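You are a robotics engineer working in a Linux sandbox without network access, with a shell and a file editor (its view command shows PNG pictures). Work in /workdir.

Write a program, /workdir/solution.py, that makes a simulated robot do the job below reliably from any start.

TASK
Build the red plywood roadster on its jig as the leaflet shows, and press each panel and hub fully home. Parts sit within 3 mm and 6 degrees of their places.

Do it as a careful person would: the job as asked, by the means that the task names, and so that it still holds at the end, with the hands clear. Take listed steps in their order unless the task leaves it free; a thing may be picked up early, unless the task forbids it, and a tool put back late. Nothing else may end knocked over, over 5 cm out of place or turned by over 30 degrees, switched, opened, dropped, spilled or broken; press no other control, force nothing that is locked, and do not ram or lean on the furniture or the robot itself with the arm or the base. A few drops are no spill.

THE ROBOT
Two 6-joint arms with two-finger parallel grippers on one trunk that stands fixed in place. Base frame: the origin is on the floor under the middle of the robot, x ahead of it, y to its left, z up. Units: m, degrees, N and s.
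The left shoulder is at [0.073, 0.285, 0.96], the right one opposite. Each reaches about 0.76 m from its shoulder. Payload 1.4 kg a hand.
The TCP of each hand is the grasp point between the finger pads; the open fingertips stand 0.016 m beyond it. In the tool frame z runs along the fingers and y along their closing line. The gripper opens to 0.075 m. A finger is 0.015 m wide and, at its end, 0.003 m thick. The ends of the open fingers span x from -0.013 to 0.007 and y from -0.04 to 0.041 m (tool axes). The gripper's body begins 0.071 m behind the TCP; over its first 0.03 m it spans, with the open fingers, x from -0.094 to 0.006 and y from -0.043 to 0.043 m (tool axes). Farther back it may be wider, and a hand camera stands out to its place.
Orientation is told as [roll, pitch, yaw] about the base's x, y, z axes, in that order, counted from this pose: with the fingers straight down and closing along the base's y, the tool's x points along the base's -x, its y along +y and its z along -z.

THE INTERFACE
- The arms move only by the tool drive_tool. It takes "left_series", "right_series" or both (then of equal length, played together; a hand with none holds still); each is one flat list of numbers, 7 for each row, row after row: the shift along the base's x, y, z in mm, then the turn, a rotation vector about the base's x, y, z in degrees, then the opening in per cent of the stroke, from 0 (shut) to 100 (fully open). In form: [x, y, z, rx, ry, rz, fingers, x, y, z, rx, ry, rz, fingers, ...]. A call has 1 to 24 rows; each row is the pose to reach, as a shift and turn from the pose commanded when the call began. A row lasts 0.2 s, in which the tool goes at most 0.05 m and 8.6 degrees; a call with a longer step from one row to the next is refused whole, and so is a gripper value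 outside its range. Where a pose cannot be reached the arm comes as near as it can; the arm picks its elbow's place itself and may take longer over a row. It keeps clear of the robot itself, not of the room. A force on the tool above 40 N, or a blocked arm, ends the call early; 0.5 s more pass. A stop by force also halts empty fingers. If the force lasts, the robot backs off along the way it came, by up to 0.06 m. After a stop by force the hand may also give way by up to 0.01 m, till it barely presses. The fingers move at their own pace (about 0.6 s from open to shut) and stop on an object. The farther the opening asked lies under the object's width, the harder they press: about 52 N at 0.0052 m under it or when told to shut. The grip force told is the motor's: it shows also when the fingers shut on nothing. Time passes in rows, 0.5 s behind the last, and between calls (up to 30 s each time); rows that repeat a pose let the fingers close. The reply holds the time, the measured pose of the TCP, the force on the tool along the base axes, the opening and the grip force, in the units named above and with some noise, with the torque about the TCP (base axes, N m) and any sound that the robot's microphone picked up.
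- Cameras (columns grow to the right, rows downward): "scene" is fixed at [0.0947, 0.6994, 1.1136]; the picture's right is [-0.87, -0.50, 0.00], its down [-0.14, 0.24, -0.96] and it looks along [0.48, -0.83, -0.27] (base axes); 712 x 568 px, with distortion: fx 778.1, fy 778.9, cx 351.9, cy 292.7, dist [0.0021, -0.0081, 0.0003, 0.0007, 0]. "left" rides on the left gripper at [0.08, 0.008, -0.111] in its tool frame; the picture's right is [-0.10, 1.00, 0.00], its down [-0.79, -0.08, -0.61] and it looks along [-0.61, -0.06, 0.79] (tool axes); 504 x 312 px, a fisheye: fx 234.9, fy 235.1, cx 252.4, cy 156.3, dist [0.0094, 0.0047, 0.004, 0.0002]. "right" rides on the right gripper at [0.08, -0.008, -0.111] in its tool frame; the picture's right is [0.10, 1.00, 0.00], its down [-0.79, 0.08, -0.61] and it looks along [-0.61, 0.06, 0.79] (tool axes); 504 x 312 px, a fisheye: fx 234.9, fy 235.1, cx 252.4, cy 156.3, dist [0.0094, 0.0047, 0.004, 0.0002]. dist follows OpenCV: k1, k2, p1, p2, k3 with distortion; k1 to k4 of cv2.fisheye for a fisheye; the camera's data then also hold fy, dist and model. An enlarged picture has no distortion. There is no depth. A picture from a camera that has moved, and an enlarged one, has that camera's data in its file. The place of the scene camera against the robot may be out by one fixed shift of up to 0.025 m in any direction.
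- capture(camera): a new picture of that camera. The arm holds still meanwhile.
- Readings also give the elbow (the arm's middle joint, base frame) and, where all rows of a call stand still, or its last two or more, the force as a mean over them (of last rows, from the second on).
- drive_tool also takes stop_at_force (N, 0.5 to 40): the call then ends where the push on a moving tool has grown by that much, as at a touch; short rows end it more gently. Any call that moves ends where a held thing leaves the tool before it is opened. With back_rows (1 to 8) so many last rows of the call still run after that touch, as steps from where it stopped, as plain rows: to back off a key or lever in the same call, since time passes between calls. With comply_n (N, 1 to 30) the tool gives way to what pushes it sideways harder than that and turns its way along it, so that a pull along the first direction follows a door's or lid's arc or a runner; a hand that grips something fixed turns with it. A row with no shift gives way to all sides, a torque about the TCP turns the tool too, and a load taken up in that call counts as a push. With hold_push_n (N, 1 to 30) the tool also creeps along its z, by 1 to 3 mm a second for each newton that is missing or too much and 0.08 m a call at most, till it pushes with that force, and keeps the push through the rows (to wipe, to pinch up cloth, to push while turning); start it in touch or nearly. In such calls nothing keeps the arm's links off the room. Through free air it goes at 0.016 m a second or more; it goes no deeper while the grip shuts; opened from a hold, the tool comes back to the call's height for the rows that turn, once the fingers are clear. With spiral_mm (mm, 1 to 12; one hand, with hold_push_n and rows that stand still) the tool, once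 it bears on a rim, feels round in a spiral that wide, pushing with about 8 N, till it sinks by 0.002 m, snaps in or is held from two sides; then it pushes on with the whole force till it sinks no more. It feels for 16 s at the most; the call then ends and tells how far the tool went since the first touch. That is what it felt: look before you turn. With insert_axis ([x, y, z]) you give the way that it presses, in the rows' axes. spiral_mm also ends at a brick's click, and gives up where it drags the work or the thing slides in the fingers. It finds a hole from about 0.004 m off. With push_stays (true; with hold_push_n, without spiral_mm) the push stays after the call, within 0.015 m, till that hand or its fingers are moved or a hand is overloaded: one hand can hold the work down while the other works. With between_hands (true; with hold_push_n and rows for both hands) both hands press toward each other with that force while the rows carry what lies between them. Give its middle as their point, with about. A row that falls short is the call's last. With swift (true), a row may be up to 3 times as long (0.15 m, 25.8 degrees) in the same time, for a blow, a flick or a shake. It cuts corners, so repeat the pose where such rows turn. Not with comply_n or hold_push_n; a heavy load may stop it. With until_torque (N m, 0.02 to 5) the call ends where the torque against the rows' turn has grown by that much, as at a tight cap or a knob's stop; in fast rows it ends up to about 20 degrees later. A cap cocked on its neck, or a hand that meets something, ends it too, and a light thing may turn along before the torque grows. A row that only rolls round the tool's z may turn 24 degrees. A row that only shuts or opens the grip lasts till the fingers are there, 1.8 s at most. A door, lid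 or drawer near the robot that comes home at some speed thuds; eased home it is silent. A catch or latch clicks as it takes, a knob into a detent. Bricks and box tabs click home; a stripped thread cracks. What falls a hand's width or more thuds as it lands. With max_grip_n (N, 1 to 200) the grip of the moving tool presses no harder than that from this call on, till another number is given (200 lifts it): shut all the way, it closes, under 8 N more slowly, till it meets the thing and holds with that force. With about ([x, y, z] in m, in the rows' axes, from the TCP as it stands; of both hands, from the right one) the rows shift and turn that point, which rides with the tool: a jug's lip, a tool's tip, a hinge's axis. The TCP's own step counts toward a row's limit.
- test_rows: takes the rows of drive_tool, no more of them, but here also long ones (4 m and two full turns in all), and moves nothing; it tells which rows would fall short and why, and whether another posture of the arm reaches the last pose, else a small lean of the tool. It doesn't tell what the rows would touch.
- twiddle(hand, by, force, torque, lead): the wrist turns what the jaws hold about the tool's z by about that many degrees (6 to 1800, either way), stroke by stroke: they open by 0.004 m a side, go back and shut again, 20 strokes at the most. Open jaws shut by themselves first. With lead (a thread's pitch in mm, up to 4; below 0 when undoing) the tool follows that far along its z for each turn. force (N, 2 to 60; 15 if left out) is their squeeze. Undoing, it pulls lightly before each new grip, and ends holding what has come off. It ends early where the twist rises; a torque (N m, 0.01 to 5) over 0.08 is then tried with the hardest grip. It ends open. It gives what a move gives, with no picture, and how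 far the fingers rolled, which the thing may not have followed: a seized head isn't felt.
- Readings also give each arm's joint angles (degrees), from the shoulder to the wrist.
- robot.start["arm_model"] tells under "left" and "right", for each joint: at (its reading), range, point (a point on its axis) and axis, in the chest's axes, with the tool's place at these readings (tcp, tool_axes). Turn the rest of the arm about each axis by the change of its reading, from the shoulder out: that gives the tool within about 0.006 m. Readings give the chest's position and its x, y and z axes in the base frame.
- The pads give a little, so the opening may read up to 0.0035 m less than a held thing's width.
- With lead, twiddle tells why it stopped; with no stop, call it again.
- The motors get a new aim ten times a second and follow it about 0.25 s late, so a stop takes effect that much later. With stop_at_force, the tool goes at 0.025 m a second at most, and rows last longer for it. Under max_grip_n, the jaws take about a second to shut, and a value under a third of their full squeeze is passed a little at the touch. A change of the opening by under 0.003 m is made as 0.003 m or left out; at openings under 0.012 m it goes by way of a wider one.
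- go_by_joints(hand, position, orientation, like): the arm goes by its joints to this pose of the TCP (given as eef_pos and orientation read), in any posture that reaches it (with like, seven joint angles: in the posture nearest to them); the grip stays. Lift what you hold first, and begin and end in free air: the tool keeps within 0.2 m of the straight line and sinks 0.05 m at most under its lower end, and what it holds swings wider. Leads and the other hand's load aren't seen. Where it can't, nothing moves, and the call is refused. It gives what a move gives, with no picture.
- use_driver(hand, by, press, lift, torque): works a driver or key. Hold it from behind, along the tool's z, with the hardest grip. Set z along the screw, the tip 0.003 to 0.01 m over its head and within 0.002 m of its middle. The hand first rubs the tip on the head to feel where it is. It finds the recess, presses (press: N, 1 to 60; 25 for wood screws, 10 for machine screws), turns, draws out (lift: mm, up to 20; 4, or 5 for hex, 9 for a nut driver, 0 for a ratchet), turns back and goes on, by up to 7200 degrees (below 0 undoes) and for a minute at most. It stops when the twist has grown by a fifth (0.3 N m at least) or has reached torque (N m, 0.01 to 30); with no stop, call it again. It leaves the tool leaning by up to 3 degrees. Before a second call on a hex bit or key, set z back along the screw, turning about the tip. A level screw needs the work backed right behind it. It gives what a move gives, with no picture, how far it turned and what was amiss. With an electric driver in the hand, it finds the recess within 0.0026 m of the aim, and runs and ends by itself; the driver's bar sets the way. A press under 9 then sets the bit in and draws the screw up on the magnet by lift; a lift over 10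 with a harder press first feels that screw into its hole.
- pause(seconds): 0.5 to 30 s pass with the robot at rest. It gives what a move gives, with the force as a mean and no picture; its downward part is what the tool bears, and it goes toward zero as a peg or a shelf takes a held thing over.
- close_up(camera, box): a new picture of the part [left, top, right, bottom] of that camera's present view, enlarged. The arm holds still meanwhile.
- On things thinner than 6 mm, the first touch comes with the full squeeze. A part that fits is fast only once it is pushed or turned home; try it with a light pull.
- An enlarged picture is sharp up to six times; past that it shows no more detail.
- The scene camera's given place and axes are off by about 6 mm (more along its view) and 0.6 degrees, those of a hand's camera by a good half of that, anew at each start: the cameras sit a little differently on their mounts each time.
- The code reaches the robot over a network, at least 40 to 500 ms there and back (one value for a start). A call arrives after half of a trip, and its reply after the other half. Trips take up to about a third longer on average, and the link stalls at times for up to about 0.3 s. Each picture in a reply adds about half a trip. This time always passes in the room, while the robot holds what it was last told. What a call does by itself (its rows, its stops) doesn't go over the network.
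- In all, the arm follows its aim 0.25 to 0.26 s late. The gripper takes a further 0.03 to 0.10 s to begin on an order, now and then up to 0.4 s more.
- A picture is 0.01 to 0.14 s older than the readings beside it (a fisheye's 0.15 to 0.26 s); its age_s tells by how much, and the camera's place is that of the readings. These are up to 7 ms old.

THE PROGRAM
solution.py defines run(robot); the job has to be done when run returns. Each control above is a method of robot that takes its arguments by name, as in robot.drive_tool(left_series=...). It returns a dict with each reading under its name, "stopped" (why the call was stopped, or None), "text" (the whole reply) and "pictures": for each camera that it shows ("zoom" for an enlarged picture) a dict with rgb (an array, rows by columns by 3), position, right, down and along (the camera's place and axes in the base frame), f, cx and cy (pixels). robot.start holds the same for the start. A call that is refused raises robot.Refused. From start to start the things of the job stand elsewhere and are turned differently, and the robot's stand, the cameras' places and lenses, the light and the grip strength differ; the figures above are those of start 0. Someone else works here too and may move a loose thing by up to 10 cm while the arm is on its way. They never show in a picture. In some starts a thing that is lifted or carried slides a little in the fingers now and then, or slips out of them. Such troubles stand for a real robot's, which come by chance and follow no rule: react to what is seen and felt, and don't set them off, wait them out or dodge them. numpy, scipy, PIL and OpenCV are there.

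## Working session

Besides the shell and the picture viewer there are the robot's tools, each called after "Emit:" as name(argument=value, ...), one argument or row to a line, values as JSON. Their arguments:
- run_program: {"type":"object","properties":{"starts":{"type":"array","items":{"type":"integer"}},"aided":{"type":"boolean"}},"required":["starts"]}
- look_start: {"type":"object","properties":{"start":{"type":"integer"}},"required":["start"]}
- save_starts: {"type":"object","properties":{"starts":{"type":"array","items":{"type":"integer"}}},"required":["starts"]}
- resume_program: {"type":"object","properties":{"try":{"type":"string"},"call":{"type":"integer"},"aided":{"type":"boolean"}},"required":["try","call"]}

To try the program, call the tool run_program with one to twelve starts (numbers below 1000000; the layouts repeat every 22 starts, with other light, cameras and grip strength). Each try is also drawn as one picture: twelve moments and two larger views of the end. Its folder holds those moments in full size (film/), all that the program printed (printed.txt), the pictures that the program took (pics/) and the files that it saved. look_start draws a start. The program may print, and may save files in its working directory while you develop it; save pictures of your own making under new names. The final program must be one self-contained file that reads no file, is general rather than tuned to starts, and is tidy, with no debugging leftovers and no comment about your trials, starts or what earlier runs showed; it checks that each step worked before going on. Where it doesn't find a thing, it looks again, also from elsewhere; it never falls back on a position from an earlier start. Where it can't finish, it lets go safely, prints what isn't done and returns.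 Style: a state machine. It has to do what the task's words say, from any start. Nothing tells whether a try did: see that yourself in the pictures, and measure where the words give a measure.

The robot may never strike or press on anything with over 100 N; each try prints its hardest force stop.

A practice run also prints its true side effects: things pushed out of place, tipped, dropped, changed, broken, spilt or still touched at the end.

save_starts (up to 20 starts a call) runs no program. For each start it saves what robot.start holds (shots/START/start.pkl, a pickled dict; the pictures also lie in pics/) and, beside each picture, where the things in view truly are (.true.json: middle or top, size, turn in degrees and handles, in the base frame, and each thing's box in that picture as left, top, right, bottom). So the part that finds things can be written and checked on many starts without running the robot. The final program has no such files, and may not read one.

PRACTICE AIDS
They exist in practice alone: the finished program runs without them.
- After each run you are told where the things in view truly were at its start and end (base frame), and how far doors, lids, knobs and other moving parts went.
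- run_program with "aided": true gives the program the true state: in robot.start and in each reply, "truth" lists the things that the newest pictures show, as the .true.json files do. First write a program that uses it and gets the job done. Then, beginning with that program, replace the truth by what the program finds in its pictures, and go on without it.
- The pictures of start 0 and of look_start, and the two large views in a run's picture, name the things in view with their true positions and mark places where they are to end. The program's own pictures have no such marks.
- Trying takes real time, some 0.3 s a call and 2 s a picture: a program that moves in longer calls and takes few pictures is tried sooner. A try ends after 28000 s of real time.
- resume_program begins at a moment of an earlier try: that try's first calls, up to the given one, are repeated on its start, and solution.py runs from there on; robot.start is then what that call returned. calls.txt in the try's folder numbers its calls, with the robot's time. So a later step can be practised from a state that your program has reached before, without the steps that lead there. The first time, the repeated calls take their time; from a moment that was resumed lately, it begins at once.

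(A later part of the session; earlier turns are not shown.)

```bash
cd /workdir/runs/012_start0; cat log.txt | cut -c1-190; ls | tr '\n' ' '; tail -3 calls.txt
```

```text
[0 0s] STATE begin  t=0
[7 16s]   see jaws Z q0.88 s192  [ 0.6 -1.4 -1.9  0.3  0.5 -0.1] sd [0.  0.  0.1 0.1 0.1 0.1] 0.5s
[9 17s]   see jaws Z q0.67 s172  [-0.5  0.  -0.6  0.2  0.3  0.1] sd [0.  0.  0.1 0.  0.1 0.1] 0.2s
[11 19s]   see jaws Z q0.52 s175  [-0.4  0.  -0.3  0.1  0.   0.1] sd [0.  0.  0.1 0.  0.1 0. ] 0.1s
[14 23s]   see chassis F q0.74 s174  [-4.8 13.2 -7.8  1.9 -2.7 -2.2] sd [0.5 1.1 0.9 0.4 0.3 0.3] 0.6s
[14 23s]   see wheel rack F q0.82 s68  [ 0.4 -0.2 -0.4  0.  -0.1  0.1] sd [0.4 1.1 1.  0.3 0.2 0.2] 0.2s
[14 23s]   see rear deck F q0.51 s35 BAD [ 0.3  0.1 -0.4  0.1  0.   0.2] sd [0.5 1.1 0.8 0.2 0.2 0.6] 0.1s
[16 30s]   see jaws Z q0.82 s190  [-1.2  1.9  2.9  0.   0.4  0.1] sd [0.  0.  0.1 0.1 0.1 0.1] 0.4s
[18 32s]   see jaws Z q0.68 s164  [-0.7 -0.1 -0.5 -0.2  0.4 -0.3] sd [0.  0.  0.1 0.  0.1 0.1] 0.3s
[20 33s]   see jaws Z q0.55 s158  [-0.3  0.  -0.5 -0.   0.2  0.2] sd [0.  0.  0.1 0.  0.1 0. ] 0.1s
[23 36s]   see chassis F q0.78 s235  [ 1.6  3.2 -0.9  0.1 -0.1  0.2] sd [0.4 0.6 0.6 0.3 0.2 0.2] 0.3s
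[23 36s]   see wheel rack F q0.64 s168  [ 0.   0.1 -0.1 -0.1 -0.1  0. ] sd [0.3 0.2 0.7 0.2 0.2 0.1] 0.2s
[23 36s]   see rear deck F q0.80 s106  [ 0.   0.3 -0.5  0.1  0.1  0.6] sd [0.5 0.2 0.7 0.2 0.2 0.4] 0.0s
[23 37s]   see panel rack F q0.84 s40  [ 0.6 -0.1  0.1  0.   0.  -0.1] sd [0.5 0.8 0.8 0.2 0.2 0.2] 0.1s
[23 37s]   see side rack F q0.76 s90  [ 0.   0.2  0.   0.   0.1 -0. ] sd [0.4 0.6 0.5 0.1 0.2 0.2] 0.1s
[23 37s] chassis [506. -54. 766.] -0.00
[23 37s] wheel rack [ 415. -279.  740.] 0.80
[23 37s] rear deck [ 542. -269.  757.] 22.60
[23 37s] panel rack [446. 192. 740.] -7.80
[23 37s] side rack [598. 187. 740.] 16.60
[23 37s] engine cover [ 676. -232.  757.] -20.00
[23 37s] STATE choose  t=44
[23 37s] left side 4.00 ['left', 'left']
[23 37s] STATE pick left side t=44
[27 43s]   see side rack F q0.77 s262  [ 1.2  1.9  0.7  2.9 -0.5 -0.9] sd [0.1 0.2 0.2 0.1 0.2 0.1] 0.2s
[27 43s]   see side F q0.59 s72  [-0.   0.1  0.1  0.1 -0.2 -0. ] sd [0.2 0.4 0.4 0.3 0.4 0.1] 0.2s
[28 44s]   see side rack Z q0.81 s204  [ 0.2 -0.1  0.2  0.  -0.1  0.1] sd [0.1 0.1 0.1 0.1 0.1 0. ] 0.1s
[28 44s]   see side Z q0.51 s135  [ 0.1  1.4  0.6  0.9 -0.6  0. ] sd [0.1 0.2 0.2 0.2 0.1 0. ] 0.1s
[30 46s]   see side rack Z q0.65 s278  [ 0.3  0.4  0.7 -0.1 -0.2  0.2] sd [0.1 0.1 0.1 0.1 0.1 0. ] 0.4s
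[30 47s]   see side Z q0.53 s140  [-0.2  0.6  0.2  0.2  0.1  0. ] sd [0.1 0.2 0.2 0.2 0.1 0. ] 0.3s
[30 47s]   servo l [-0.1  1.6  2.   0.5 -0.2  0.1] -> [-0.1  1.6  2.   0.5 -0.2  0.1] n 0 r 0.9
[34 50s]   servo l [-1.5  0.6 -4.5 -0.   0.4  0. ] -> [-0.4  0.  -1.  -0.2 -0.  -0. ] n 3 r 0.9
[35 51s]   see side rack Z q0.63 s249  [-0.1 -1.  -0.5 -0.4 -0.1  0. ] sd [0.1 0.1 0.1 0.1 0.1 0. ] 0.2s
[35 51s]   see side Z q0.55 s146  [-0.1  0.4  0.2 -0.  -0.1  0. ] sd [0.1 0.2 0.1 0.1 0.1 0. ] 0.1s
[38 53s]   servo l [-0.6 -0.2 -1.9 -0.6 -0.   0. ] -> [ 0.2 -0.3  1.  -0.5 -0.5 -0.1] n 3 r 0.9
[39 54s] width 5.10 6
[42 60s]   see side F q0.43 s65 BAD [ 0.7 -1.4  2.5 -1.8 -1.2  0.2] sd [0.2 0.4 1.2 0.5 0.3 0.1] 0.1s
[43 61s]   see side Z q0.39 s159 BAD [ 0.4 -0.5 -0.7  2.  -0.7  0. ] sd [0.1 0.2 0.3 0.2 0.2 0. ] 0.3s
[43 61s] STATE carry left side t=80
[43 61s] held off plan by [-0.53 -0.   -0.9  -0.    0.54  0.  ]
[43 61s] ['left', 'left'] 1.55
[43 61s] STATE offer left side t=80
[46 70s]   see chassis F q0.34 s374 BAD [-2.3 -8.8  8.7 -4.7 -2.7  0.5] sd [0.3 0.4 0.3 0.4 0.2 0.2] 0.6s
[46 70s]   see side F q0.55 s82  [ 2.  -0.1  0.7 -0.7 -1.6  0. ] sd [0.3 0.2 0.5 0.2 0.3 0.1] 0.2s
[47 72s]   see chassis Z q0.28 s496 BAD [-2.7 -8.4  9.5 -3.3 -2.6  1.8] sd [0.2 0.2 0.2 0.3 0.1 0.1] 0.7s
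[47 72s]   see side Z q0.50 s97  [ 0.2  0.2 -0.8  0.7  0.3  0.1] sd [0.1 0.1 0.3 0.1 0.1 0. ] 0.2s
[49 76s]   see chassis F q0.86 s398  [ -3.4 -20.8   9.1  -5.3  -2.7   0.6] sd [0.2 0.2 0.2 0.2 0.1 0.1] 0.5s
[49 76s]   see side F q0.69 s55  [ 0.  -0.1 -0.1 -0.1 -0.  -0. ] sd [0.1 0.1 0.3 0.1 0.1 0. ] 0.1s
[50 77s]   see chassis Z q0.88 s599  [-0.3  0.1  0.3 -0.1  0.1 -0. ] sd [0.1 0.1 0.1 0.1 0.1 0. ] 0.2s
[50 77s]   see side Z q0.77 s95  [ 0.   0.1 -0.1  0.1  0.   0. ] sd [0.1 0.  0.2 0.1 0.1 0. ] 0.1s
[58 87s]   servo l [ -4.7 -16.2  -0.3  -5.3  -2.3   1.1] -> [-0.1  0.4 -1.  -3.4 -1.3 -0.4] n 8 r 3.5
[59 88s]   see chassis Z q0.90 s590  [-0.7 -1.   0.9 -0.2  0.1 -0.1] sd [0.1 0.1 0.1 0.1 0.1 0.1] 0.3s
[59 88s]   see side Z q0.83 s96  [ 0.   0.  -0.   0.1  0.  -0. ] sd [0.1 0.  0.2 0.1 0.1 0. ] 0.1s
[67 97s]   servo l [-0.6 -0.1 -0.1 -3.8 -1.2 -0.5] -> [-0.8  0.  -0.5 -3.5 -1.2 -0.5] n 8 r 3.7
[68 98s]   see chassis Z q0.89 s628  [ 0.2  0.4 -0.   0.   0.   0. ] sd [0.1 0.1 0.1 0.1 0.1 0.1] 0.4s
[68 98s]   see side Z q0.79 s98  [ 0.   0.  -0.   0.1  0.   0. ] sd [0.1 0.  0.2 0.  0.1 0. ] 0.1s
[76 107s]   servo l [-0.6  0.6 -0.5 -3.7 -1.2 -0.5] -> [-0.2  0.7 -0.8 -3.6 -1.2 -0.4] n 8 r 3.7
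[76 107s] STATE insert left side t=132
[76 107s] END
calls.txt ck0000.pkl ck0023.pkl ck0043.pkl ck0076.pkl ck0076_end.pkl data.pkl film film.png log.txt pics printed.txt solution.py v0007.jpg v0009.jpg v0011.jpg v0014.jpg v0016.jpg v0018.jpg v0020.jpg v0023.jpg v0027.jpg v0028.jpg v0030.jpg v0035.jpg v0042.jpg v0043.jpg v0046.jpg v0047.jpg v0049.jpg v0050.jpg v0059.jpg v0068.jpg 74 128.8 s drive_tool
75 130.3 s drive_tool
76 131.7 s drive_tool
```

```bash
cd /workdir && wc -l src/* dev/*.py && cat build.sh
```

```text
    83 src/10_geometry.py
   240 src/20_solids.py
   130 src/30_models.py
   206 src/40_vision.py
    73 src/45_search.py
    82 src/50_world.py
    56 src/55_kinematics.py
   197 src/60_arm.py
   214 src/70_planner.py
   112 src/80_cell.py
   146 src/90_job.py
    15 dev/a3.py
    23 dev/a7.py
    86 dev/ba.py
    40 dev/base0.py
    20 dev/base1.py
    16 dev/e1.py
    22 dev/e2.py
    36 dev/e3.py
    39 dev/e4.py
    18 dev/e5.py
    29 dev/e6.py
    28 dev/e7.py
    16 dev/e8.py
    13 dev/f1.py
     5 dev/f2.py
     7 dev/f3.py
     6 dev/f4.py
     9 dev/f5.py
    44 dev/f6.py
    16 dev/fake.py
    18 dev/k0.py
    16 dev/k1.py
    36 dev/kin.py
    39 dev/lib.py
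    17 dev/mont.py
    14 dev/p1.py
    14 dev/p2.py
   108 dev/pm.py
     8 dev/s1.py
    39 dev/s2.py
    21 dev/s3.py
    11 dev/t1.py
    13 dev/t2.py
    13 dev/t3.py
    19 dev/t4.py
    65 dev/tools.py
    89 dev/wrap.py
  2567 total
#!/bin/bash
# build.sh final | build.sh "dict(ck=..., until=...)" [experiment.py]
cd /workdir
python3 - "$@" <<'PY'
import sys,glob
src='\n\n'.join(open(f).read().strip('\n')+'\n' for f in sorted(glob.glob('src/*.py')))
if sys.argv[1]!='final':
    src+='\nOPT = '+sys.argv[1]+'\n'+(open(sys.argv[2]).read() if len(sys.argv)>2 else '')+open('dev/wrap.py').read()
compile(src,'solution.py','exec');open('solution.py','w').write(src)
PY
```

```bash
cd /workdir && cat src/10_geometry* src/20_solids* src/30_models*
```

```text
"""Builds the red plywood roadster on its jig.

Lengths are in mm, angles in degrees, poses are 4 x 4 matrices in the base frame.

Every part is known as a cut-out of plywood. The hand cameras match these shapes against their pictures, which tells
where a hand truly is, how a part lies in the fingers and whether it has gone home. The arms are steered on that.
"""
import itertools

import cv2
import numpy as np
from scipy.spatial.transform import Rotation

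# ---------------------------------------------------------------------------------------------------------- geometry

X, Y, Z = np.eye(3)


def turn(vector):
    """The pose that turns by a rotation vector."""
    pose = np.eye(4)
    pose[:3, :3] = cv2.Rodrigues(np.radians(np.asarray(vector, float)))[0]
    return pose


def shift(x, y=None, z=None):
    pose = np.eye(4)
    pose[:3, 3] = x if y is None else (x, y, z)
    return pose


def frame(u, v, origin=(0, 0, 0)):
    """The pose whose first two axes are u and v."""
    pose = shift(origin)
    pose[:3, :3] = np.array([u, v, np.cross(u, v)], float).T
    return pose


def inverse(pose):
    result = np.eye(4)
    result[:3, :3] = pose[:3, :3].T
    result[:3, 3] = -pose[:3, :3].T @ pose[:3, 3]
    return result


def apply(pose, points):
    return np.asarray(points, float) @ pose[:3, :3].T + pose[:3, 3]


def twist(motion, pivot):
    """The pose that turns by motion[3:] about the pivot and shifts it by motion[:3]."""
    return shift(pivot + motion[:3]) @ turn(motion[3:]) @ shift(-pivot)


def difference(to, start):
    """Shift and rotation vector that take one pose to another."""
    rotation = Rotation.from_matrix(to[:3, :3] @ start[:3, :3].T)
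    return np.r_[to[:3, 3] - start[:3, 3], rotation.as_rotvec(degrees=True)]


def moved(pose, motion):
    return twist(np.asarray(motion, float), pose[:3, 3]) @ pose


def norm(vectors):
    return np.linalg.norm(vectors, axis=-1)


def unit(vectors):
    return vectors / np.maximum(norm(vectors), 1e-12)[..., None]


def heading(vector):
    return np.degrees(np.arctan2(vector[1], vector[0]))


def spread(shifts, turns, axes=None):
    """Covariance of a motion, from standard deviations along and about the axes of a pose."""
    deviations = np.r_[np.ones(3) * shifts, np.ones(3) * turns]
    basis = np.kron(np.eye(2), np.eye(3) if axes is None else axes[:3, :3])
    return basis @ np.diag(deviations ** 2) @ basis.T


# ------------------------------------------------------------------------------------------------------------ solids

(NOTHING, TABLE, PALE, BURNT, BEECH, RED, BLACK, WHITE, YELLOW, ORANGE, LEATHER, METAL, HAND) = range(13)
COLOURS = np.array([(0, 0, 0), (62, 155, 160), (228, 208, 160), (112, 72, 42), (172, 128, 80), (178, 52, 42),
                    (66, 58, 58), (232, 230, 220), (235, 195, 55), (225, 130, 45), (112, 66, 54), (190, 190, 190),
                    (66, 66, 66)], float)


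def arc(u, v, radius, start, end, count):
    angles = np.radians(np.linspace(start, end, count))
    return list(zip(u + radius * np.cos(angles), v + radius * np.sin(angles)))


def circle(u, v, radius, count=24):
    return arc(u, v, radius, 0, 360, count + 1)[:-1]


def rectangle(u0, u1, v0, v1):
    return [(u0, v0), (u1, v0), (u1, v1), (u0, v1)]


def mirrored(half):
    """An outline from its right half, given from the bottom up."""
    return list(half) + [(-u, v) for u, v in half[::-1] if u]


def wound(points, sense):
    ring = np.array(points, float)
    after = np.roll(ring, -1, axis=0)
    area = np.sum(ring[:, 0] * after[:, 1] - ring[:, 1] * after[:, 0])
    return ring if area * sense > 0 else ring[::-1]


class Slab:
    """A flat cut-out: an outline with holes in the u-v plane of its frame, and prints on both faces."""

    def __init__(self, outline, holes=(), prints=(), thickness=6.0, face=PALE, rim=BURNT, pose=None, sharp=True):
        self.pose = np.eye(4) if pose is None else pose
        self.half, self.face, self.rim, self.sharp = thickness / 2, face, rim, sharp
        self.rings = [wound(outline, 1)] + [wound(hole, -1) for hole in holes]
        self.prints = [(wound(ring, 1), colour) for ring, colour in prints]
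        self.starts = np.vstack(self.rings)
        self.runs = np.vstack([np.roll(ring, -1, axis=0) - ring for ring in self.rings])
        self.normals = unit(self.runs[:, ::-1] * (1, -1))
        self.low = np.r_[self.starts.min(0), -self.half]
        self.high = np.r_[self.starts.max(0), self.half]
        self.scale = min(20.0, 1000 / np.sqrt(np.prod((self.high - self.low)[:2])))
        self.map = self.painted()

    def painted(self):
        width, height = ((self.high - self.low)[:2] * self.scale).astype(int) + 2
        picture = np.zeros((height, width), np.uint8)
        layers = [(self.rings[0], self.face)] + self.prints + [(ring, NOTHING) for ring in self.rings[1:]]
        for ring, colour in layers:
            corners = np.round((ring - self.low[:2]) * self.scale * 16).astype(np.int32)
            cv2.fillPoly(picture, [corners], int(colour), shift=4)
        return picture

    def colour_at(self, points):
        cells = np.round((points - self.low[:2]) * self.scale).astype(int)
        inside = (cells >= 0).all(1) & (cells < self.map.shape[::-1]).all(1)
        colours = np.zeros(len(points), np.uint8)
        colours[inside] = self.map[cells[inside, 1], cells[inside, 0]]
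        return colours

    def hit(self, origin, rays, limit):
        """Which rays meet the slab nearer than their limit, with depth, colour and normal there."""
        rays = np.where(np.abs(rays) < 1e-9, 1e-9, rays)
        first, second = (self.low - origin) / rays, (self.high - origin) / rays
        enter, leave = np.minimum(first, second).max(1), np.maximum(first, second).min(1)
        chosen = np.flatnonzero((enter <= leave) & (leave > 0) & (enter < limit))
        rays = rays[chosen]
        depth, colour, normal = np.full(len(chosen), np.inf), np.zeros(len(chosen), np.uint8), np.zeros_like(rays)
        if len(chosen) and abs(origin[2]) > self.half:
            reach = (np.sign(origin[2]) * self.half - origin[2]) / rays[:, 2]
            colour = self.colour_at(origin[:2] + reach[:, None] * rays[:, :2])
            depth[colour > 0] = reach[colour > 0]
            normal[:, 2] = np.sign(origin[2])
        rest = np.flatnonzero(colour == 0)
        facing = np.flatnonzero(np.sum((origin[:2] - self.starts) * self.normals, 1) > 0)
        if len(rest) and len(facing):
            to, run, ray = self.starts[facing] - origin[:2], self.runs[facing], rays[rest, None]
            cross = ray[..., 0] * run[:, 1] - ray[..., 1] * run[:, 0] + 1e-12
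            reach = (to[:, 0] * run[:, 1] - to[:, 1] * run[:, 0]) / cross
            along = (to[:, 0] * ray[..., 1] - to[:, 1] * ray[..., 0]) / cross
            missed = (along < 0) | (along > 1) | (reach <= 0) | (np.abs(origin[2] + reach * ray[..., 2]) > self.half)
            reach[missed] = np.inf
            depth[rest], colour[rest] = reach.min(1), self.rim
            normal[rest] = np.c_[self.normals[facing[reach.argmin(1)]], np.zeros(len(rest))]
        nearer = depth < limit[chosen]
        return chosen[nearer], depth[nearer], colour[nearer], normal[nearer]

    def lines(self):
        """The edges that can show in a picture, as pairs of points in the frame of the body."""
        pairs = []
        for ring in self.rings + [ring for ring, _ in self.prints]:
            for w in (-self.half, self.half):
                corners = np.c_[ring, np.full(len(ring), w)]
                pairs += zip(corners, np.roll(corners, -1, axis=0))
        for ring in self.rings:
            runs = unit(np.roll(ring, -1, axis=0) - ring)
            for corner in ring[np.sum(runs * np.roll(runs, 1, axis=0), 1) < 0.87]:
                pairs.append((np.r_[corner, -self.half], np.r_[corner, self.half]))
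        return apply(self.pose, pairs)

    def distance(self, points, within):
        """How far the nearest of some points, in the frame of the body, lies outside the slab, up to a limit."""
        points = apply(inverse(self.pose), points)
        points = points[np.maximum(self.low - points, points - self.high).max(1) < max(within, 0)]
        if not len(points):
            return within
        to = points[:, None, :2] - self.starts
        share = np.clip(np.sum(to * self.runs, 2) / np.sum(self.runs ** 2, 1), 0, 1)
        across = norm(to - share[..., None] * self.runs).min(1)
        across[self.colour_at(points[:, :2]) > 0] *= -1
        above = np.abs(points[:, 2]) - self.half
        outside = np.hypot(np.maximum(across, 0), np.maximum(above, 0))
        return min(within, (outside + np.minimum(np.maximum(across, above), 0)).min())


class Taper:
    """A solid between two level rectangles, each given as x0, x1, y0, y1, z."""

    def __init__(self, first, second, colour, sharp=False):
        self.pose, self.face, self.sharp = np.eye(4), colour, sharp
        self.corners = np.array([[(u, v, level[4]) for u, v in rectangle(*level[:4])] for level in (first, second)])
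        lower, upper = self.corners
        faces = [lower, upper] + [np.array([lower[k - 1], lower[k], upper[k], upper[k - 1]]) for k in range(4)]
        normals = unit(np.array([np.cross(face[2] - face[0], face[3] - face[1]) for face in faces], float))
        middles = np.mean(faces, 1)
        self.normals = normals * np.sign(np.sum(normals * (middles - middles.mean(0)), 1))[:, None]
        self.heights = np.sum(self.normals * middles, 1)

    def hit(self, origin, rays, limit):
        rate = rays @ self.normals.T + 1e-12
        reach = (self.heights - self.normals @ origin) / rate
        enter = np.where(rate < 0, reach, -np.inf)
        depth = enter.max(1)
        chosen = np.flatnonzero((depth <= np.where(rate > 0, reach, np.inf).min(1)) & (depth > 0) & (depth < limit))
        return chosen, depth[chosen], self.face, self.normals[enter[chosen].argmax(1)]

    def lines(self):
        lower, upper = self.corners
        return np.array([(ring[k - 1], ring[k]) for ring in (lower, upper) for k in range(4)] + list(zip(lower, upper)))

    def distance(self, points, within):
        return min(within, (points @ self.normals.T - self.heights).max(1).min())


def block(x0, x1, y0, y1, z0, z1, colour):
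    return Taper((x0, x1, y0, y1, z0), (x0, x1, y0, y1, z1), colour)


class Shape:
    """Slabs joined rigidly, with points along their edges."""

    def __init__(self, *slabs):
        self.slabs = slabs
        points, tangents, sharp, probes = [], [], [], []
        for slab in slabs:
            for start, end in slab.lines():
                probes.append(np.linspace(start, end, 2 + int(norm(end - start) / 4)))
                count = max(1, int(norm(end - start) / (1.0 if slab.sharp else 3.0)))
                points.append(start + (np.arange(count)[:, None] + 0.5) / count * (end - start))
                tangents += [unit(end - start)] * count
                sharp += [slab.sharp] * count
        order = np.random.default_rng(0).permutation(len(sharp))
        self.points, self.tangents = np.vstack(points)[order], np.array(tangents)[order]
        self.sharp, probes = np.array(sharp)[order], np.vstack(probes)
        self.probes = probes[np.unique(probes // 2, axis=0, return_index=True)[1]]
        self.middle = (self.points.min(0) + self.points.max(0)) / 2
        self.radius, self.extent = norm(self.points - self.middle).max() + 1, self.points.max(0) - self.middle


class Body:
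    """A shape at a pose, which is counted from its carrier if it has one."""

    def __init__(self, name, shape, local=None, carrier=None):
        self.name, self.shape, self.carrier = name, shape, carrier
        self.local = np.eye(4) if local is None else local

    @property
    def pose(self):
        return self.local if self.carrier is None else self.carrier.pose @ self.local

    @pose.setter
    def pose(self, pose):
        self.local = pose if self.carrier is None else inverse(self.carrier.pose) @ pose

    @property
    def middle(self):
        return apply(self.pose, self.shape.middle)

    def attach(self, carrier):
        pose = self.pose
        self.carrier = carrier
        self.pose = pose

    @property
    def probes(self):
        return apply(self.pose, self.shape.probes)

    def distance(self, points, within):
        """How far the nearest of the points lies outside the body, up to a limit."""
        local = apply(inverse(self.pose), points)
        local = local[(np.abs(local - self.shape.middle) < self.shape.extent + within).all(1)]
        return min(slab.distance(local, within) for slab in self.shape.slabs) if len(local) else within


def clearance(bodies, others, within=10.0):
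    """The least gap between two groups of bodies, up to a limit."""
    for other in others:
        near = [body for body in bodies
                if norm(body.middle - other.middle) < body.shape.radius + other.shape.radius + within]
        if near and within > 0:
            within = other.distance(np.vstack([body.probes for body in near]), within)
            within = min(body.distance(other.probes, within) for body in near) if other.name != "table" else within
    return within


def cast(bodies, origin, rays):
    """Depth, material, normal and body number of the first thing on each ray."""
    depth, colour = np.full(len(rays), np.inf), np.zeros(len(rays), np.uint8)
    normal, owner = np.zeros_like(rays), np.full(len(rays), -1)
    for number, body in enumerate(bodies):
        to = body.middle - origin
        near = np.flatnonzero(norm(np.cross(rays, to)) < body.shape.radius)
        for slab in body.shape.slabs if len(near) else ():
            pose = body.pose @ slab.pose
            hit, reach, material, facing = slab.hit(apply(inverse(pose), origin), rays[near] @ pose[:3, :3],
                                                    depth[near])
            hit = near[hit]
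            depth[hit], colour[hit], normal[hit], owner[hit] = reach, material, facing @ pose[:3, :3].T, number
    return depth, colour, normal, owner


def shaded(colour, normal):
    return COLOURS[colour] * (0.66 + 0.34 * normal[:, 2:])


# ------------------------------------------------------------------------------------------- the kit and the workplace
# The car's frame has x from nose to tail and its origin in the middle of the floor's top face. A part's own frame is
# parallel to it when the part is in place.

TABLE_HEIGHT, FLOOR_HEIGHT, POCKET_HEIGHT, STAND_HEIGHT = 740.0, 26.0, 7.0, 14.0
ACROSS, ALONG = frame(Y, Z), frame(X, Z)
AXLES, TRACK, AXLE_HEIGHT, STUB_END = (-70, 70), 33, 8, 59.5
RADIATOR_X, FRONT_WALL_X, WINDSCREEN_X, REAR_WALL_X, TAILBOARD_X = STATIONS = (-103, -36, -14, 46, 103)


def slot(u, edge, bottom, edge_beyond=None):
    """The corners of a chamfered slot that opens at an edge, counter-clockwise round the panel."""
    sign = np.sign(edge - bottom)
    beyond = edge if edge_beyond is None else edge_beyond
    return [(u + sign * 4.8, edge), (u + sign * 3.2, edge - sign * 1.6), (u + sign * 3.2, bottom),
            (u - sign * 3.2, bottom), (u - sign * 3.2, beyond - sign * 1.6), (u - sign * 4.8, beyond)]


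def lengthwise(half):
    """An outline that is symmetric about u, from (half width, u) pairs."""
    return [(u, v) for v, u in mirrored(half)]


def mortise(u, half_width):
    return rectangle(u - 3.27, u + 3.27, -half_width - 0.27, half_width + 0.27)


def chassis_shape():
    floor = arc(109, 31, 5, 0, 90, 4) + arc(-109, 31, 5, 90, 180, 4)
    axle = mirrored([(44, 0), (44, 3), (57.9, 3), (STUB_END, 4.6), (STUB_END, 11.4), (57.9, 13), (44, 13), (44, 20)]
                    + slot(TRACK, 20, 11))
    bumper = lengthwise([(38, -114), (42.5, -113), (42.5, -118.4), (14, -125.2)])
    low = -FLOOR_HEIGHT
    return Shape(Slab(floor + [(-u, -v) for u, v in floor], [mortise(x, 8) for x in STATIONS], pose=shift(0, 0, -3)),
                 *[Slab(axle, pose=shift(x, 0, 0) @ ACROSS) for x in AXLES],
                 Slab(bumper, face=BLACK, pose=shift(0, 0, -3)),
                 block(10.3, 31.6, -26.6, 26.6, 0, 12, LEATHER), block(31.6, 37.8, -26.6, 26.6, 0, 27.2, LEATHER),
                 block(-108, 108, -30, 30, low, -6, BEECH), block(-132.8, -125, -14, 14, low, -2, BEECH),
                 block(116, 124, -14, 14, low, -2, BEECH), block(-134, 146, -20, 20, low, low + 5, BEECH),
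                 block(-21.8, 21.8, 36.8, 42, low, -2, BEECH), block(-21.8, 21.8, -42, -36.8, low, -2, BEECH))


def side_shape():
    door = [(15.2 + 17.2 * u, 36 - 8.3 * v) for u, v in arc(0, 0, 1, 0, 180, 9)]
    outline = ([(-113, 0)] + slot(AXLES[0], 0, 11) + slot(AXLES[1], 0, 11)
               + [(119, 0), (125.5, 10), (126.8, 19), (123.5, 28.4), (119.8, 32.2), (112.2, 36)]
               + slot(TAILBOARD_X, 36, 22) + slot(REAR_WALL_X, 36, 22) + door + [(-4, 40)] + slot(WINDSCREEN_X, 40, 22)
               + [(-21.6, 40), (-24.6, 36)] + slot(FRONT_WALL_X, 36, 22) + slot(RADIATOR_X, 36, 22) + [(-113, 36)])
    return Shape(Slab(outline, prints=[(circle(14, 17, 7.5), WHITE)], face=RED, pose=ALONG))


FEET = [(6.4, -5), (8, -3.4), (8, 0)] + slot(TRACK, 0, 22, 8) + [(43, 8), (43, 34)]


def cross_shape(tab, holes=(), prints=(), face=PALE):
    outline = mirrored(FEET + [(40, 37), (30, 38), (27, 44), (tab, 44), (tab, 50.4), (tab - 1.6, 52)])
    return Shape(Slab(outline, holes, prints, face=face, pose=ACROSS))


def lamps(radius, colour):
    return [(circle(u, 30, radius, 16), colour) for u in (-TRACK, TRACK)]


def windscreen_shape():
    outline = mirrored(FEET + [(39, 39), (33.2, 74.5), (31, 79), (26.7, 82), (0, 84)])
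    return Shape(Slab(outline, [mirrored([(28, 52), (25, 74), (0, 76)])], pose=ACROSS))


def wheel_shape():
    holes = [circle(0, 0, 6.2)] + [circle(u, v, 3.8, 16) for u, v in circle(0, 0, 18.2, 6)]
    ring = [(circle(0, 0, 24.65, 48), WHITE), (circle(0, 0, 23.5, 48), BLACK)]
    return Shape(Slab(circle(0, 0, 28, 48), holes, ring, face=BLACK, pose=ALONG))


SHAPES = {
    "chassis": chassis_shape(),
    "side": side_shape(),
    "wall": cross_shape(15, holes=[circle(0, 22, 8)]),
    "radiator": cross_shape(10, face=BLACK, prints=lamps(5.3, YELLOW) + [
        (rectangle(u - 0.85, u + 0.85, 6, 38), METAL) for u in range(-18, 19, 6)]),
    "tailboard": cross_shape(6, face=RED, prints=lamps(4, ORANGE) + [(rectangle(-16, 16, 14, 26), WHITE)]),
    "windscreen": windscreen_shape(),
    "engine cover": Shape(Slab(lengthwise([(22.3, -44.5), (24.3, -42.5), (28, -10.5), (28, 42.5), (26, 44.5)]),
                               [mortise(-33.5, 10), mortise(33.5, 15)], [(rectangle(-27.5, 27.5, -5, 5), WHITE)],
                               face=RED)),
    "rear deck": Shape(Slab(lengthwise([(26, -40), (28, -38), (28, 16), (18, 38), (0, 40)]),
                            [mortise(-30, 15), mortise(27, 6)],
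                            [(circle(-2, 0, 17, 32), BLACK), (circle(-2, 0, 9), RED)], face=RED)),
    "wheel": wheel_shape(),
    "hub": Shape(Slab(circle(0, 0, 13, 32), [rectangle(-3.2, 3.2, -5.2, 5.2)], pose=ALONG)),
    "side rack": Shape(block(-35, 35, -130, 130, 0, 18, BEECH)),
    "panel rack": Shape(block(-52, 52, -105, 105, 0, 17.7, BEECH)),
    "wheel rack": Shape(block(-56, 56, -110, 110, 0, 15.7, BEECH)),
    "stand": Shape(block(-32, 32, -19, 19, 0, STAND_HEIGHT, BEECH)),
    "table": Shape(block(150, 1100, -800, 800, TABLE_HEIGHT - 30, TABLE_HEIGHT, TABLE)),
}


def pocket(kind, x, y, z, yaw=0):
    return kind, shift(x, y, POCKET_HEIGHT + z) @ turn(yaw * Z)


POCKETS = {
    "side rack": [pocket("side", x, 7, 0, -90) for x in (-21, 21)],
    "panel rack": [pocket("radiator", -38, 50, 5), pocket("tailboard", -38, -50, 5), pocket("wall", 0, 50, 5),
                   pocket("wall", 0, -50, 5), pocket("windscreen", 39, 0, 5)],
    "wheel rack": [pocket("wheel", x, y, 28, 90) for x in (0, 42) for y in (-45, 45)]
                  + [pocket("hub", -42, y, 13, 90) for y in (-90, -30, 30, 90)],
}


def finger_shape(sign):
    levels = [(-4, 5.5, 0, 1.7, 16), (-7, 7, 0, 1.75, 14.5), (-28, 8.1, 0, 6.4, -13.9), (-37, 8.3, 0.8, 10.5, -24),
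              (-57, 8.6, 1.7, 15.4, -36), (-94, 9, 3, 22.7, -54), (-94, 9, 3, 22.7, -62)]
    back = [(-11, -9, 1.9, 2.3, 10), (-48, -37, 3.5, 9, -24), (-90, -80, 4, 16, -45)]
    pieces = []
    for rectangles, sharp in ((levels, True), (back, False)):
        rectangles = [(x0, x1, sign * y0, sign * y1, z) for x0, x1, y0, y1, z in rectangles]
        pieces += [Taper(first, second, HAND, sharp) for first, second in zip(rectangles, rectangles[1:])]
    return Shape(*pieces)


SHAPES.update({
    "finger": finger_shape(1),
    "thumb": finger_shape(-1),
    "palm": Shape(block(-94, 9, -44, 44, -101, -61, HAND), block(-74, -14, -30, 30, -200, -101, HAND)),
    "mount": Shape(block(-14, 80, -8, 8, -126, -114, HAND),
                   Slab(rectangle(-11.5, 11.5, -11.5, 11.5), thickness=23, face=HAND, rim=HAND, sharp=False,
                        pose=shift(87, 0, -120) @ turn(-37.6 * Y))),
})
```

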